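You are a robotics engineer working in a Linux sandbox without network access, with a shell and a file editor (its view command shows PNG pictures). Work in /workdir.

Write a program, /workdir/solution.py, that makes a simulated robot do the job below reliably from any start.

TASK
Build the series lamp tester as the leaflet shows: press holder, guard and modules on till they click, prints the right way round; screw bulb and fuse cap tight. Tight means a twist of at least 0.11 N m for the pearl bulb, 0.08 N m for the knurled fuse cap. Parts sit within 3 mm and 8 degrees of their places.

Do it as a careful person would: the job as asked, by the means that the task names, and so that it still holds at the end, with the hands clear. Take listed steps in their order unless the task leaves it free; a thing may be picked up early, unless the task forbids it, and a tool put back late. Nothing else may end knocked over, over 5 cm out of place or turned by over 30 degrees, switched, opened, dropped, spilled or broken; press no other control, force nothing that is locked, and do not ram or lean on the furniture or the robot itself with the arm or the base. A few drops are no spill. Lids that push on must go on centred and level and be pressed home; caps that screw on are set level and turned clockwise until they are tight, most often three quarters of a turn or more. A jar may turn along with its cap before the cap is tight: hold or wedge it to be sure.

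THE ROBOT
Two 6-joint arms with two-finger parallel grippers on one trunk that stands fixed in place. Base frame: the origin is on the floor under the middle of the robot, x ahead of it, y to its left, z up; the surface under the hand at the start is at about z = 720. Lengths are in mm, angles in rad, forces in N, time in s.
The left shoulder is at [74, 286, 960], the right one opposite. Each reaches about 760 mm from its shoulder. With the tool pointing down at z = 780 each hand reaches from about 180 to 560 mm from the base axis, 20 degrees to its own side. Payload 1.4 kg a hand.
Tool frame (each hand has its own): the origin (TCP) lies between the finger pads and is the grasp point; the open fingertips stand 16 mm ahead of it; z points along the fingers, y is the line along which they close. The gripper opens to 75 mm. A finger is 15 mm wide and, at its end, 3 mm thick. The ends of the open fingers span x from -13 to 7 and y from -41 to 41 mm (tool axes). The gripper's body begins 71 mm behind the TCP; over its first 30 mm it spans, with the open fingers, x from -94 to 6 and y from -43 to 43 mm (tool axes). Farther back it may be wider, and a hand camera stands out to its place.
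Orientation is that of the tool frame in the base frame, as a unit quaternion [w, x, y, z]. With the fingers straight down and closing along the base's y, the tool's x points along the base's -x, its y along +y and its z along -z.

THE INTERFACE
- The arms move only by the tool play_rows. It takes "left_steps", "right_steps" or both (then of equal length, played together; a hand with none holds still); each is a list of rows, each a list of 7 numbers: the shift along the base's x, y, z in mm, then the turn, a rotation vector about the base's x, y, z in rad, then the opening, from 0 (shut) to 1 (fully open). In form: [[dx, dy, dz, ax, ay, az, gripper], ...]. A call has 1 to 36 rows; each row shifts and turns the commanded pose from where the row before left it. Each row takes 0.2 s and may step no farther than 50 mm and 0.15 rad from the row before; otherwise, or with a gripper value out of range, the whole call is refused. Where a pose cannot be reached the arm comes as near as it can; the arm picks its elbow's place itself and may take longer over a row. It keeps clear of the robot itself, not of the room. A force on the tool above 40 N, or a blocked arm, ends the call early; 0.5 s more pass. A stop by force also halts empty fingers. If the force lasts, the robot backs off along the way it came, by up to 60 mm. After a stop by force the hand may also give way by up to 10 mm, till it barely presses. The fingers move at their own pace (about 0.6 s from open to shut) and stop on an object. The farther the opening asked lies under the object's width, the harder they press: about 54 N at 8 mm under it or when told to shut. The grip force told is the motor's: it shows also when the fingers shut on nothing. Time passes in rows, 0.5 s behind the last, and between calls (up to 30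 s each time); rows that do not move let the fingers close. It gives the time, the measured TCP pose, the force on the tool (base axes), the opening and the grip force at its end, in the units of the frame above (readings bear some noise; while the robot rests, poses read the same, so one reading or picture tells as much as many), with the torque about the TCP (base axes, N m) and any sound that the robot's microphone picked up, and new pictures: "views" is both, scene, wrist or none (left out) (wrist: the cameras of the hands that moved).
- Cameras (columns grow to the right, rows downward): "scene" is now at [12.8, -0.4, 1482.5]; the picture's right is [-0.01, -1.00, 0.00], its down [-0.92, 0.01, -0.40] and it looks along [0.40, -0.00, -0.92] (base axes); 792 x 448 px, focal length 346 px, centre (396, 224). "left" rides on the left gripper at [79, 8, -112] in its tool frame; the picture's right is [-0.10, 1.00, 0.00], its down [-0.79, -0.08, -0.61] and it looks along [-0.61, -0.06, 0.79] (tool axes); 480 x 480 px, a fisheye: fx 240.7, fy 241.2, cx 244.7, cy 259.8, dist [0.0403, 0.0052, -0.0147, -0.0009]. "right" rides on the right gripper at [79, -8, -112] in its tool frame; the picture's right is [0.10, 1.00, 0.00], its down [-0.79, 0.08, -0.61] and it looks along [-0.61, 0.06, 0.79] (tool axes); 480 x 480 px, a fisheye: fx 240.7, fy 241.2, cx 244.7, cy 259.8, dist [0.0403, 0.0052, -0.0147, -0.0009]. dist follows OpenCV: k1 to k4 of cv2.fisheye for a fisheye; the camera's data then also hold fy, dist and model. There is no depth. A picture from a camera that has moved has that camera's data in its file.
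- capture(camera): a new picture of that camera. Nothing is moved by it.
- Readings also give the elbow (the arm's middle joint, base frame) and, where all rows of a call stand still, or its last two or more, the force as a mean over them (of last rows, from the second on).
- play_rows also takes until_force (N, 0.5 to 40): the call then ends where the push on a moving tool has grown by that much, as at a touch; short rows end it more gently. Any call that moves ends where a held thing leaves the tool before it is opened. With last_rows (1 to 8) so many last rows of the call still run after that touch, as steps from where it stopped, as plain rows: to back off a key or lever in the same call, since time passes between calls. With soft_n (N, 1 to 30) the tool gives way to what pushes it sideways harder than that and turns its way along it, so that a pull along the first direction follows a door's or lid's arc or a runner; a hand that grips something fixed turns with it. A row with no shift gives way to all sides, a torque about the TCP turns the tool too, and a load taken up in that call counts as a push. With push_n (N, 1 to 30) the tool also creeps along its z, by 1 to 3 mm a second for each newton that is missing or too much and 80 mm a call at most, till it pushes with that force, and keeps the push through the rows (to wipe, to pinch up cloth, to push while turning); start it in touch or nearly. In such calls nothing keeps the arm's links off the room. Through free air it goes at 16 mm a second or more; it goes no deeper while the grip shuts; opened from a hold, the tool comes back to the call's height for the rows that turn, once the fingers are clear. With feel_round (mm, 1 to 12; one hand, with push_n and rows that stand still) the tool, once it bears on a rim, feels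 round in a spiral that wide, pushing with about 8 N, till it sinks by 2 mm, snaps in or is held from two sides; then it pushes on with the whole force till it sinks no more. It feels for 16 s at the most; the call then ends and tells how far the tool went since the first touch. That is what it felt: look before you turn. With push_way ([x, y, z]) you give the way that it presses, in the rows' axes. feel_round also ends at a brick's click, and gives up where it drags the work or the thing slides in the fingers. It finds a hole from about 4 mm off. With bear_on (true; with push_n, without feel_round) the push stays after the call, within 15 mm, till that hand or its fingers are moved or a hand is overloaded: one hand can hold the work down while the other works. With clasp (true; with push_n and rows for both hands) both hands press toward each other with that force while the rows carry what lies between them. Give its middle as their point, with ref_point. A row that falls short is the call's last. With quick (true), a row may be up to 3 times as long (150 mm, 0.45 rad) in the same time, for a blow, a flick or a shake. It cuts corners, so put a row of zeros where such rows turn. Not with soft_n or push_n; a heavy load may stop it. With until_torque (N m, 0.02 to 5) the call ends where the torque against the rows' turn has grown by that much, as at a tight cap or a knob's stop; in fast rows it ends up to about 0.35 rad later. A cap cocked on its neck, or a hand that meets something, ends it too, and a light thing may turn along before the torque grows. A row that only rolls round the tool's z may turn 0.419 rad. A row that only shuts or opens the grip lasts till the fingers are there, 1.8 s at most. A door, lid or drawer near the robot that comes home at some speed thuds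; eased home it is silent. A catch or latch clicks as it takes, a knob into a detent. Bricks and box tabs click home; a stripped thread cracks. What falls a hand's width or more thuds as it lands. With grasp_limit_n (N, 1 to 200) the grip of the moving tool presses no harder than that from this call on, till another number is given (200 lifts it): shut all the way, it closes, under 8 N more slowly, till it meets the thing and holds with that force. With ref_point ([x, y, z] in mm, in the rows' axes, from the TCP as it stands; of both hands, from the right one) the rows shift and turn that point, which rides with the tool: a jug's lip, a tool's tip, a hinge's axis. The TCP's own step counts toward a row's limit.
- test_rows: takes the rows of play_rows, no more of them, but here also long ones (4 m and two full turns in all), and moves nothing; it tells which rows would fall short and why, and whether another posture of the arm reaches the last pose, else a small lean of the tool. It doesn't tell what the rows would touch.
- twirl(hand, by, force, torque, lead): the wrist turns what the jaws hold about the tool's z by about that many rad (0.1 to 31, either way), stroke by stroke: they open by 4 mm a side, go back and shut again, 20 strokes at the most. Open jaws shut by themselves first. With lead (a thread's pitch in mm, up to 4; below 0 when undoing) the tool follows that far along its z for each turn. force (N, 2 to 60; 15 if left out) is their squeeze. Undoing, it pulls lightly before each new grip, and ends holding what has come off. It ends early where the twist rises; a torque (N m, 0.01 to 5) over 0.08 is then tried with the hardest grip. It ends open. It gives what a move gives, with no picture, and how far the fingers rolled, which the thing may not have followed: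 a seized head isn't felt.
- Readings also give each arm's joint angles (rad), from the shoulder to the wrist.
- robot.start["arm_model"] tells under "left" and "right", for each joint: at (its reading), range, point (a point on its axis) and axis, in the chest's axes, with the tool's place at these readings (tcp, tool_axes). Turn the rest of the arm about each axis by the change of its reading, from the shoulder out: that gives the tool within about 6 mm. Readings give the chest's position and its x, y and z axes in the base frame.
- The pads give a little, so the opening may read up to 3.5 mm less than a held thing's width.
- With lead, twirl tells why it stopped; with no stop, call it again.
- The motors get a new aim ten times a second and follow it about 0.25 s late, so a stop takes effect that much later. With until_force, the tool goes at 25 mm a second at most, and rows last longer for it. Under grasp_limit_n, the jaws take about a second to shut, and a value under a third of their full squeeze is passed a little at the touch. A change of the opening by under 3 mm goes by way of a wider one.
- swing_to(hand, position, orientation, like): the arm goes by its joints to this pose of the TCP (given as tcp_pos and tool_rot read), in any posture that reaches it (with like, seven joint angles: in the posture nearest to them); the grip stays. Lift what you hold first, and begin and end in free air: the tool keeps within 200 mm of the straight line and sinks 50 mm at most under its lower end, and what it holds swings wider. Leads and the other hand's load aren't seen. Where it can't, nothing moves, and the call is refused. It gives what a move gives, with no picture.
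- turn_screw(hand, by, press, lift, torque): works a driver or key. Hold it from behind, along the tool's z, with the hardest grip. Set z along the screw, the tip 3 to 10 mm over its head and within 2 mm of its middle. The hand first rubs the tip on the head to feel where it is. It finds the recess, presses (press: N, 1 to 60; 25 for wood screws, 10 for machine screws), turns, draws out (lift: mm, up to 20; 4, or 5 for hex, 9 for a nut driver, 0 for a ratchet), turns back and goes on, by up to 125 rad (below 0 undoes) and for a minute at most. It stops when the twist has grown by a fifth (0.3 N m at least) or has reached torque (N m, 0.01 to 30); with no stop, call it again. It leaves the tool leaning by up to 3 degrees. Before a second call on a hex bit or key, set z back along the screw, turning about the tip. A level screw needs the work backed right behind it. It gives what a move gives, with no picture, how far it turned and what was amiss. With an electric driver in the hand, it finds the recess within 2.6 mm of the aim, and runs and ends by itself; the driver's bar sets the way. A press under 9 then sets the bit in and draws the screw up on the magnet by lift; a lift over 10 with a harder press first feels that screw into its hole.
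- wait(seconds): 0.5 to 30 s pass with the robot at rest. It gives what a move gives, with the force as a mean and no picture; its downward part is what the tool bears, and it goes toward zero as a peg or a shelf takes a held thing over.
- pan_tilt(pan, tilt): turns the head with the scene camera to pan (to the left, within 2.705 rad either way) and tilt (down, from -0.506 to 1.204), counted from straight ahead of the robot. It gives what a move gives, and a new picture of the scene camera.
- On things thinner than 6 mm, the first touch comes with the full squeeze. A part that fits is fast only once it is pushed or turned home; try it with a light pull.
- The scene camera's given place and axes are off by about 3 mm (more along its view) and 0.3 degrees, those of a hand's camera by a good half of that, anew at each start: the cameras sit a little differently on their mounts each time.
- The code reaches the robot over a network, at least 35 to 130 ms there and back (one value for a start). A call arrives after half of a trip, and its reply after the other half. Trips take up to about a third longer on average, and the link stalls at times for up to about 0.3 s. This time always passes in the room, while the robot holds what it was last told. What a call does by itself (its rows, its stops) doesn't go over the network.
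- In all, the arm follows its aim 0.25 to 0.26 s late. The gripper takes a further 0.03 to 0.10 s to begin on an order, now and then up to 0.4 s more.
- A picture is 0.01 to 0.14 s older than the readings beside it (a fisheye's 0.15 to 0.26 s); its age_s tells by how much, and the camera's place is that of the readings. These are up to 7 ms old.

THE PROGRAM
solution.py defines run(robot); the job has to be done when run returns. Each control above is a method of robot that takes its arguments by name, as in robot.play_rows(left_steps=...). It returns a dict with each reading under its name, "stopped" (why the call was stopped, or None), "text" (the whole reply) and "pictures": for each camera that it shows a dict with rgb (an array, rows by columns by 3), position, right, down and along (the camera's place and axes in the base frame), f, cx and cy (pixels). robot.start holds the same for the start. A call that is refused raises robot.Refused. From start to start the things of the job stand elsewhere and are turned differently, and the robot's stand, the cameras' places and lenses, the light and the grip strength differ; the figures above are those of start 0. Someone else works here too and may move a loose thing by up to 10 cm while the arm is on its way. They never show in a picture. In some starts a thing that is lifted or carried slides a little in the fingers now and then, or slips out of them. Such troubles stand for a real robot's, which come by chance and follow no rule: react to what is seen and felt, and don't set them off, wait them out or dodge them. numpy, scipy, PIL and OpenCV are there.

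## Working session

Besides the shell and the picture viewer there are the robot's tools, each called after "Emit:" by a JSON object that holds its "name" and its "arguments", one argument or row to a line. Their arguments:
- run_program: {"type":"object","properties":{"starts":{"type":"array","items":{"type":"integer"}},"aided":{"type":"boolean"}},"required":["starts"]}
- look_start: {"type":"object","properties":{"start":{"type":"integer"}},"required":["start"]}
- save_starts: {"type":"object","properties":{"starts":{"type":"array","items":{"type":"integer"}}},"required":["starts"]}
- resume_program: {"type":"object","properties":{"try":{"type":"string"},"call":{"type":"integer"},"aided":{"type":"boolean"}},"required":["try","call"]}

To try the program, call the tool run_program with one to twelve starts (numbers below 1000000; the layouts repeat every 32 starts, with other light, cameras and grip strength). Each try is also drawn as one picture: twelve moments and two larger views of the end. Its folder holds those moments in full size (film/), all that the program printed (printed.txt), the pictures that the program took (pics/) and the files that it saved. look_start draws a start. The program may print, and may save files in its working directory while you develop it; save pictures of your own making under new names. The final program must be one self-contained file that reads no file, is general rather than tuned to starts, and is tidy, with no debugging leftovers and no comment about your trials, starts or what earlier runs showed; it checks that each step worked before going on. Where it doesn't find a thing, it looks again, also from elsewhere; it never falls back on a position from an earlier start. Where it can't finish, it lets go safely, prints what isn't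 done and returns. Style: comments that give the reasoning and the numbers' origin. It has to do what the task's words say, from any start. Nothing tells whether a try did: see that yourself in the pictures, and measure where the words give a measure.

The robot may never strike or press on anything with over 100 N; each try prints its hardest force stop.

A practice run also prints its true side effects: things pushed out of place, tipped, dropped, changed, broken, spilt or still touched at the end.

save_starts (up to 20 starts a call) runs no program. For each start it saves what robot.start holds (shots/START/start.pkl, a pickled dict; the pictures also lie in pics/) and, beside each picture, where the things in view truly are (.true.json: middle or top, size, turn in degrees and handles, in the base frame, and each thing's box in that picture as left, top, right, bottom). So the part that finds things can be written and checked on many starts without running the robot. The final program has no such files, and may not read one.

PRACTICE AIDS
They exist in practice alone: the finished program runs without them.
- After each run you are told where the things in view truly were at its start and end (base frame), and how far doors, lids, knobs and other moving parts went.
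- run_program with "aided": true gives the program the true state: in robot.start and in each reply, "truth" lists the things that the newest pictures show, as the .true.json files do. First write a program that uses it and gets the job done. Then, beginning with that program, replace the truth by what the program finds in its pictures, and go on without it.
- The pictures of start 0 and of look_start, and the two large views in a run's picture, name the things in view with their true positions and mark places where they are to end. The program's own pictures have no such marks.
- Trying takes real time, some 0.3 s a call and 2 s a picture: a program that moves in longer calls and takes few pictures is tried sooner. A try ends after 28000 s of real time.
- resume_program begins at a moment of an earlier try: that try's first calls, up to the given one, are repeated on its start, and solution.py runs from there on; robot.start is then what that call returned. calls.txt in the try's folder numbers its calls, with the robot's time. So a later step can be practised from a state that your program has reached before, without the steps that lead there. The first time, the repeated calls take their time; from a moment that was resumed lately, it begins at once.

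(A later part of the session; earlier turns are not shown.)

```bash
cd /workdir; ls runs | tail -12; tail -30 runs/030_start315/dbg.txt; tail -20 runs/030_start315/printed.txt
```

```text
029_start297
029_start309
029_start315
029_start316
030_start262
030_start283
030_start289
030_start297
030_start306
030_start309
030_start315
030_start316
35 t82 offset fuse [-0.6  0.3 26. ] [-0.  -0.1  0. ] | true [-1.  2. 26.] yaw -156 tilt 0
36 t83 went  [ 0.5 -0.8 16.4] [-0.   0.1 -0.3] 
36 t83 went  [ 0.5 -0.8 16.4] [-0.   0.1 -0.3] 
36 t83 went  [ 0.5 -0.8 16.4] [-0.   0.1 -0.3] 
37 t85 went  [ 0.5 -0.4  0.5] [-0.1  0.3 -0.1] 
41 t90 check fuse 0.52/50 merit 0.67 [-0.3 -0.   0.7] [ 0. -0.  0.] | true [0. 1. 0.] yaw -156 tilt 0
43 t98 close fuse cap 0.47 | err [0.2 0.  0. ] yaw 157 tilt 0/0
46 t102 at fuse cap 0.86/74 moved [-0.1  0.3  0.2] [ 0.1 -0.  -0. ] arm off [-2.3  0.4 -1.9] [-0.2  0.5  0.1] | err [0.1 0.3 0.2] yaw 157 tilt 0/0
51 t115 width  right 20.5 tilt 36 
52 t116 to  True [ 548. -188.  774.] [0. 0. 1.] 
54 t120 in hand  0.29/52 [0.6 0.8 1.9] [-0.   0.1  0. ] 
Traceback (most recent call last):
  File "/workdir/dev/wrap.py", line 72, in trial
    if body: body(job,r)
             ~~~~^^^^^^^
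  File "/workdir/dev/exp6.py", line 14, in f
    job.deliver(job.carrier)
    ~~~~~~~~~~~^^^^^^^^^^^^^
  File "/workdir/dev/sol_s.py", line 1669, in deliver
    self.insert(arm, T)
    ~~~~~~~~~~~^^^^^^^^
  File "/workdir/dev/wrap.py", line 67, in g
    try: return f(*a,**k)
                ~^^^^^^^^
  File "/workdir/dev/sol_s.py", line 1607, in insert
    sight = self.inspect(arm, view, stuck)
  File "/workdir/dev/sol_s.py", line 1576, in inspect
    raise Trouble(f'the {arm.part.name} does not show in the fingers')
sol_s.Trouble: the fuse cap does not show in the fingers
DONE 1 sim 120.5 wall 197 cpu 26 MB 226
fitted 1
```

```bash
cd /workdir; cat src/p8_job.py
```

```text
# ----------------------------------------------------------------------------------- the job

# For the left hand (x, y, yaw, tilt): between them these views cover its half of the table twice.
OUTLOOKS = ((370, 390, .4, 0), (550, 350, 0, .3), (520, 120, -.3, .3), (370, 90, 0, 0))
CLOSE_LOOK = 55     # this far over a grip, the fingertips are 20 mm or more over any part
SURE = .1           # from close by, parts score 0.2 to 0.7 and clutter up to 0.07


class Job:
    def __init__(self, robot):
        self.bench = Bench()
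        self.arms = [Arm(robot, hand, self.bench.rig) for hand in SIDE]
        self.planner = Planner(self.bench, self.arms)
        self.out = list(self.arms)          # the arms that are not parked
        self.surveys = 0
        self.taken_at = None                # the pose at which the held part was picked up
        self.fast = None                    # the last part that clicked or came tight

    @property
    def carrier(self):
        return next((arm for arm in self.arms if arm.part), None)

    def park(self, but=None):
        for arm in [arm for arm in self.out if arm is not but]:
            arm.move(*self.planner.route(arm, tool((300, 400 * SIDE[arm.hand], 960))))
            self.out.remove(arm)

    def travel(self, arm, goal):
        """Only one arm at a time is out, so they never meet."""
        self.park(but=arm)
        self.out = [arm]
        arm.move(*self.planner.route(arm, goal))

    def look(self, arm):
        """A picture, and the case's pose in it if that shows."""
        self.bench.rig.age(arm.hand)
        view = arm.look()
        masked = view.without(arm.load, 6)
        case = self.bench.track(masked, 'case', .15)
        view.camera = masked.camera
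        return view, case

    def survey(self, wanted):
        """Finds everything anew.  From the second time on, the wanted part may have tumbled."""
        bench, views = self.bench, []
        shift = rot(Z * 2.4 * self.surveys) @ X * 25 * (self.surveys > 0)       # other views each time
        for arm in self.arms:
            side = SIDE[arm.hand]
            for x, y, yaw, tilt in OUTLOOKS:
                outlook = tool(shift + (x, y * side, 930), yaw * side, tilt)
                self.travel(arm, arm.raised(outlook, 50 if arm.part else 0))
                bench.rig.age(arm.hand)
                views.append(arm.look().without(arm.load, 6))
        self.park()
        self.surveys += 1
        entered, bench.entered, bench.loose = bench.entered, {}, {}
        bench.find_landmarks(views)
        bench.entered = entered
        if 'case' not in bench.found:
            raise Trouble('the case is not to be seen')
        # Big parts come first, so that their edges are not taken for small ones.
        for part in sorted(PARTS, key=lambda part: -np.ptp(hull(part.shape), axis=0).prod()):
            if part not in bench.fitted + list(entered) + [arm.part for arm in self.arms]:
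                sure, T = bench.search(views, part, tumbled=part is wanted and self.surveys > 1)
                #@ dbg('survey', part, T, f'{sure:.2f}')
                if sure > .6 * SURE and not bench.at_mouth(part, T):
                    bench.loose[part] = T
                elif part is wanted and self.surveys > 1:       # its mouth hides much of it, so that takes a close look
                    bench.entered[part] = part.start

    def vantage(self, arm, part, grip):
        """The lowest pose over the grip from which the camera sees the part well over what stands before it."""
        T = self.bench.loose[part]
        for height in range(CLOSE_LOOK, 200, 30):
            above = arm.raised(T @ grip, height)
            if not hidden(self.planner.obstacles(part), carry(T, part.middle), (above @ mount(arm.hand))[:3, 3] - 20 * Z):
                break
        return above

    def approach(self, part):
        """Brings a hand over the part and finds it there, or within the 10 cm by which it may have been moved."""
        bench = self.bench
        if part not in bench.loose:
            raise Trouble(f'the {part.name} is not to be seen')
        arm, grip, width = self.planner.pick(part)
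        for _ in range(5):
            expected, looker = bench.loose[part], arm
            arm.opening = OPEN
            self.travel(arm, self.vantage(arm, part, grip))
            view, _ = self.look(arm)
            sure, T = bench.search([view], part, not upright(expected), expected)
            #@ dbg('close', part, T, f'{sure:.2f}')
            if sure < SURE:
                bench.let_down.append((part, expected[:3, 3]))
                self.planner.failed.append(arm.pose)
                raise Trouble(f'the {part.name} is not where it was')
            bench.loose[part] = bench.turn_right(view, part, T) if part.light and upright(T) else T
            #@ part.light and dbg('print', part, bench.loose[part], f'{bench.contrast(view, part, bench.loose[part]):.2f}')
            arm, grip, width = self.planner.pick(part)
            if arm is looker and alike(arm.pose, self.vantage(arm, part, grip), (20, 20, 45), .3):
                return arm, grip, width
        raise Trouble(f'the {part.name} cannot be pinned down')

    def grasp(self, arm, part, width, squeeze):
        arm.set_fingers(0, grasp_limit_n=squeeze)
        #@ dbg('width', None, None, arm.hand, arm.width, 'tilt', round(np.degrees(np.arccos(-arm.pose[2, 2]))))
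        if not -4.5 < arm.width - width < 2:                # the pads give by up to 3.5 mm
            arm.set_fingers(width + SPARE)
            self.planner.failed.append(arm.pose)
            raise Trouble(f'the fingers did not close on the {part.name}')

    def withdraw(self, arm):
        arm.move(up(arm.pose, 8), arm.raised(arm.pose, CLOSE_LOOK), pace=.6)

    def back_off(self, arm, reason):
        print(f'{reason}; looking again')
        self.planner.failed.append(arm.pose)
        self.withdraw(arm)

    def fetch(self, part):
        """Picks the part up, if a last look shows it between the fingers."""
        bench = self.bench
        arm, grip, width = self.approach(part)
        T = bench.loose[part]
        arm.opening = width + SPARE
        arm.move(arm.raised(T @ grip, CLOSE_LOOK))
        arm.move(up(T @ grip, 10), T @ grip, pace=.5, free=False)
        if gap(arm.pose, T @ grip)[2] > 9:
            return self.back_off(arm, f'a finger came down on something beside the {part.name}')
        view, scenery = arm.look(), bench.fixtures() + bench.parts(but=part)
        tilt = .01 if T[2, 2] > .999 else .04
        found = fit(view, part.shape, T, doubt([2, 2, 1.2, tilt, tilt, .03]), scenery=scenery, spacing=2)
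        if found.count < 15:                # something hides it, so the look from above has to do
            found = Fit(T, 1)
        elif found.score < .65:             # a finger may have pushed it
            starts = [pose(shift) @ T for shift in grid((-5, 0, 5), (-5, 0, 5)).reshape(-1, 3)]
            pushed = best_fit(view, part.shape, T, doubt([5, 5, 1.2, tilt, tilt, .2]), starts, scenery)
            found = pushed if pushed.score > found.score + .1 else found
        #@ dbg('at', part, found.pose, f'{found.score:.2f}/{found.count} moved {g6(gap(found.pose, T))} arm off {g6(gap(arm.pose, found.pose @ grip))}')
        # Before a wall of its own colour it scores low from any side; in the end the fingers must tell.
        if found.score < .55 - .1 * len(self.planner.failed):
            return self.back_off(arm, f'the {part.name} is not between the fingers')
        arm.land(found.pose @ grip, 1.8)
        held = inv(arm.pose) @ found.pose
        self.grasp(arm, part, width, part.squeeze)
        arm.part, arm.held, arm.gripped = part, held, arm.width
        self.taken_at = found.pose
        del bench.loose[part]
        arm.move(up(arm.pose, bench.rise(part, found.pose)), pace=.4)

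    def inspect(self, arm, view, touched=False):
        """Measures how the held part sits in the fingers.  Returns the line of sight.

        A picture tells little along that line, so there the old figure stands unless the part has clearly slid.
        """
        guess, shape = arm.pose @ arm.held, arm.part.shape
        scenery = self.bench.fixtures() if arm.part.over else ()        # the bulb hides some of the guard
        # The rim of its dark hole would pass for its foot.
        view = view.without_edges(self.bench.shape('case'), self.bench.rig.landmark('case'), arm.load)
        sight = unit(guess[:3, 3] - view.camera[:3, 3])
        # A push on its foot swings it about the line between the pads.
        swing = np.r_[np.cross(arm.pose[:3, 1], guess[:3, 3] - carry(arm.pose, PAD_MIDDLE)), arm.pose[:3, 1]]
        cov = doubt([2, 2, 2, .012, .012, .015]) + np.outer(swing, swing) * (.04 if touched else .01) ** 2
        cov[:3, :3] -= np.outer(sight, sight) * (2 ** 2 - .3 ** 2)
        found = fit(view, shape, guess, cov, (5, 3, 2, 2), scenery=scenery, spacing=2)
        if found.score < .65:
            cov = doubt([4, 1, 4, .015, .015, .015], arm.pose[:3, :3]) + np.outer(swing, swing) * .15 ** 2
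            starts = [up(nudge(guess, swing * angle), -drop) for drop in (-4, 0, 5, 10) for angle in (-.15, 0, .15)]
            slid = best_fit(view, shape, guess, cov, starts, scenery)
            found = slid if slid.score * slid.count > (found.score + .2) * found.count else found
        #@ dbg('in hand', None, None, f'{found.score:.2f}/{found.count} {g6(gap(found.pose, guess))}')
        if found.score < .4:
            raise Trouble(f'the {arm.part.name} does not show in the fingers')
        arm.held = inv(arm.pose) @ found.pose
        return sight

    def let_go(self, arm):
        arm.push(0)
        arm.set_fingers(arm.gripped + SPARE)
        self.withdraw(arm)

    def set_down(self, arm, T):
        self.travel(arm, arm.raised(T @ inv(arm.held), arm.part.sunk + 25))
        with suppress(Trouble):             # if the picture shows nothing sure, the old figure has to do
            self.inspect(arm, self.look(arm)[0])
        goal = T @ inv(arm.held)
        arm.land(up(goal, 8), 3)
        arm.move(up(goal, -4), pace=.3, free=False)         # the soft arm makes a newton of those 4 mm
        self.bench.loose[arm.part] = T
        self.let_go(arm)

    def insert(self, arm, T):
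        """Puts the held part into its mouth: it hovers 3 mm over that till a picture shows it in line, then goes down."""
        bench, part = self.bench, arm.part
        in_case = inv(bench.rig.landmark('case')) @ T
        hover, stuck, misses = part.mouth + part.over + 3, False, 0
        # The joints break free one after the other, so a hand that sets off downward swerves outward by some 0.7 mm.
        allowance = .7 * unit((shoulder(arm.hand) - T[:3, 3]) * [1, 1, 0])
        self.travel(arm, arm.raised(T @ inv(arm.held), hover + 22))
        for attempt in range(30):
            view, case = self.look(arm)
            if case is None:
                raise Trouble('the case is not where it was')
            sight = self.inspect(arm, view, stuck)
            # If it keeps missing, the error is likely where the picture is blind: toward or away from the camera.
            seat = pose(unit(sight * [1, 1, 0]) * (0, 0, 1.5, -1.5, 3, -3)[misses]) @ case @ in_case
            offset = gap(arm.pose @ arm.held, seat)
            #@ dbg('STUCK' if stuck else 'offset', part, arm.pose @ arm.held, g6(offset))
            if stuck and -4 < offset[2] - part.mouth < 6 and np.linalg.norm(offset[3:5]) < .05:
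                # It stands on the rim, and that tells how far along the line of sight it is.
                arm.held = inv(arm.pose) @ pose(sight * (part.mouth - offset[2]) / sight[2]) @ arm.pose @ arm.held
                offset[2] = part.mouth
            goal = seat @ inv(arm.held)
            if stuck:
                arm.push(0)
                arm.move(up(arm.pose, 10), pace=.5, free=False)
                hover, stuck, misses = min(hover, max(offset[2], part.mouth) + 3), False, misses + 1
                allowance = np.clip(allowance - offset[:3], -4, 4) * [.5, .5, 0]        # half of this swerve
                if misses == 6:
                    break
            elif abs(offset[2] - hover) < 3 and np.all(abs(offset[:2] - allowance[:2]) < part.play + attempt / 40):
                stuck = not self.go_in(arm, goal)
                if not stuck:
                    return
                continue
            arm.land(pose(allowance) @ up(goal, hover), .6 * part.play)
        raise Trouble(f'the {part.name} does not go into its mouth')

    def go_in(self, arm, goal):
        """Lowers the part into its mouth, and tells whether it went in.  On the rim it is shaken under a light push."""
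        def below(height):
            #@ dbg('went', None, None, g6(gap(arm.pose, goal)))
            return arm.clicked or gap(arm.pose, goal)[2] < height
        part, arm.clicked = arm.part, False
        arm.move(up(goal, part.mouth - 10), pace=.3, free=False)
        for force in (2.5, 4):
            if not below(part.mouth - 4):
                arm.shake(up(goal, part.mouth), force)
        if not below(part.mouth - 4):
            return False
        if not arm.clicked:
            arm.move(up(goal, part.start - 3), pace=.3, free=False)
        if part.thread:
            # A thread takes it only within 1.5 mm, which is finer than the arm: so it is rubbed round in a spiral.
            spiral = [pose(rot(Z * k * np.pi / 4) @ X * (1 + k / 10)) @ goal for k in range(24)]
            arm.shake(up(goal, part.start), 2)
            arm.move(*up(np.array(spiral + [goal]), part.start - 3), free=False)
            arm.shake(up(goal, part.start), 2)
        return below(max(part.mouth - 7, part.mouth / 2))

    def press_home(self, arm):
        """The catches take some 12 N.  At 35 N the robot would stop by itself."""
        for force in (8, 14, 20):
            if not arm.clicked:
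                arm.push(force)
                #@ dbg('push', None, None, force, arm.clicked, arm.pose[2, 3].round(1))
        return arm.clicked

    def deliver(self, arm):
        bench, part = self.bench, arm.part
        T, seated = self.planner.destination(arm, self.taken_at)
        #@ dbg('to', None, None, seated, T[:3, 3].round(), T[2, :3].round(1))
        if not seated:
            return self.set_down(arm, T)
        try:
            self.insert(arm, T)
            if part.press and self.press_home(arm):
                self.fast = part
        except Trouble:
            if not arm.part and bench.at_mouth(part, arm.pose @ arm.held):      # it slipped right over its mouth
                bench.entered[part] = part.start
            raise
        bench.entered[part] = part.start
        self.let_go(arm)
        self.check(arm, part)

    def check(self, arm, part):
        """Measures how deep the part sits in its mouth.  If it is home and fast, it counts as fitted."""
        bench = self.bench
        view, case = self.look(arm)
        if case is None:
            raise Trouble('the case is not where it was')
        del bench.entered[part]
        height = bench.depth(view, part, case @ pose(part.seat))
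        if height is None:
            sure, T = bench.search([view], part, True, bench.seat(part))
            #@ dbg('close', part, T, f'{sure:.2f} by its mouth')
            if sure < SURE:
                raise Trouble(f'the {part.name} is not in its mouth')
            if part.thread and np.hypot(*(carry(T, part.middle) - bench.seat(part)[:3, 3])[:2]) < 9:
                bench.entered[part] = part.start        # it has only tipped a little; the strokes set it straight
            else:
                bench.loose[part] = T
        elif height < 2 and (self.fast is part or not (part.press or part.thread)):
            bench.fitted.append(part)
        else:
            bench.entered[part] = height

    def visit(self, part, steps):
        """Brings the best hand for a stroke over a part that is in its mouth, and checks on it."""
        arm, grip, width, angles = self.planner.stroke(part, steps)
        arm.opening = width + SPARE
        self.travel(arm, arm.raised(self.bench.seat(part) @ turn(Z * angles[0]) @ grip, CLOSE_LOOK + self.bench.entered[part]))
        self.check(arm, part)
        return arm, grip, width, angles

    def press(self, part):
        """Presses a part that is in its mouth home, with the fingertips on its rim."""
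        arm, grip, width, angles = self.visit(part, 0)
        if not (part.press and part in self.bench.entered):
            return
        goal = up(self.bench.seat(part) @ turn(Z * angles[0]) @ grip, self.bench.entered[part] + part.press[0] - part.holds[0][0])
        arm.set_fingers(width - part.press[1])
        arm.land(up(goal, 4), .8)
        arm.clicked = False
        arm.move(up(goal, -4), pace=.3, free=False)
        self.press_home(arm)
        self.fast = part                    # it clicked, or was pressed so firmly that it must have done so before
        arm.push(0)
        arm.move(up(arm.pose, 8), arm.raised(arm.pose, 40), pace=.6)
        arm.set_fingers(width + SPARE)
        self.check(arm, part)

    def screw(self, part):
        """Turns the part clockwise about the upright, stroke by stroke, till the wrist reads the twist asked for.

        The twist builds up over the thread's last 25 degrees, and a stop on torque swings the hand back by up
        to 10.  So a last stroke of 30 degrees runs without that stop; the fingers slip at the thread's end.
        """
        bench = self.bench
        pitch, turns, twist, squeeze = part.thread
        arm, grip, width, angles = self.visit(part, 7)
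        if part not in bench.entered:
            return
        seat, height, met, boost = bench.seat(part), bench.entered[part], False, 1

        def arc(angles, height):
            return arm.solve(np.array([up(seat, height) @ turn(Z * angle) @ grip for angle in angles]))
        arm.move(*(up(seat, height + rise) @ turn(Z * angles[0]) @ grip for rise in (10, 0)), pace=.5)
        for _ in range(int((turns + 1.5) * 2 * np.pi / np.ptp(angles))):
            self.grasp(arm, part, width, squeeze * boost)
            before = arm.pose
            stroke, stop = (angles[1:7], {}) if met else (angles[1:], {'until_torque': twist + .05})
            ran_free = arm.follow(arc(stroke, height - 2), free=False, **stop)
            turned, felt = -yaw_of(arm.pose @ inv(before)), arm.twist
            tight = ran_free and felt > twist + .1          # friction and noise make up to 0.1 of the reading
            #@ dbg('stroke', part, None, ran_free, round(turned, 2), 'of', np.ptp(angles).round(2), 'h', round(height, 1), 'w', arm.width, arm.reading[arm.hand + '_grip_force'], arm.reading[arm.hand + '_ft_torque'])
            arm.set_fingers(width + SPARE)
            if met and tight:
                print(f'the {part.name} is tight at {felt:.2f} N m')
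                self.fast = part
                break
            boost = min(1.5, boost + .25 * met)             # the fingers may have slipped too soon
            met, height = tight or not ran_free, max(0, height - pitch * turned / 2 / np.pi)
            arm.follow(arc(angles[angles > angles[0] - max(turned, .1)][::-1], height))
        self.withdraw(arm)
        self.check(arm, part)
        if self.fast is not part and bench.entered.get(part, 0) > part.start - 2:
            bench.loose[part] = up(seat, bench.entered.pop(part))       # the thread has not taken it: set it on anew

    def install(self, part):
        """Takes the next step for the part, whatever state it is in, till it is fitted."""
        for _ in range(12):
            if self.carrier:
                self.deliver(self.carrier)
            elif part not in self.bench.entered:
                self.fetch(part)
            elif part.thread:
                self.screw(part)
            else:
                self.press(part)
            if part in self.bench.fitted:
                return
        raise Trouble(f'the {part.name} does not get home')

    def build(self):
        """Fits the parts in the leaflet's order.  After any trouble it surveys the table again."""
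        for part in PARTS:
            self.planner.failed = []
            for attempt in range(8):
                try:
                    if attempt or not self.surveys:
                        self.survey(part)
                    if attempt > 1 and self.carrier:        # this grip has failed twice: take it afresh
                        self.set_down(self.carrier, self.planner.destination(self.carrier, self.taken_at, home=False)[0])
                    self.install(part)
                    print(f'the {part.name} is fitted')
                    break
                except Trouble as trouble:
                    print(f'{trouble}; looking again')
            else:
                return

    def finish(self):
        """Puts back what a hand still holds, and takes both hands clear."""
        with suppress(Trouble):
            if self.carrier:
                self.set_down(self.carrier, self.taken_at)
        with suppress(Trouble):
            self.park()
        missing = [part.name for part in PARTS if part not in self.bench.fitted]
        print(f'not done: {", ".join(missing)}' if missing else 'the lamp tester is built')


def run(robot):
    job = Job(robot)
    job.build()
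    job.finish()
```

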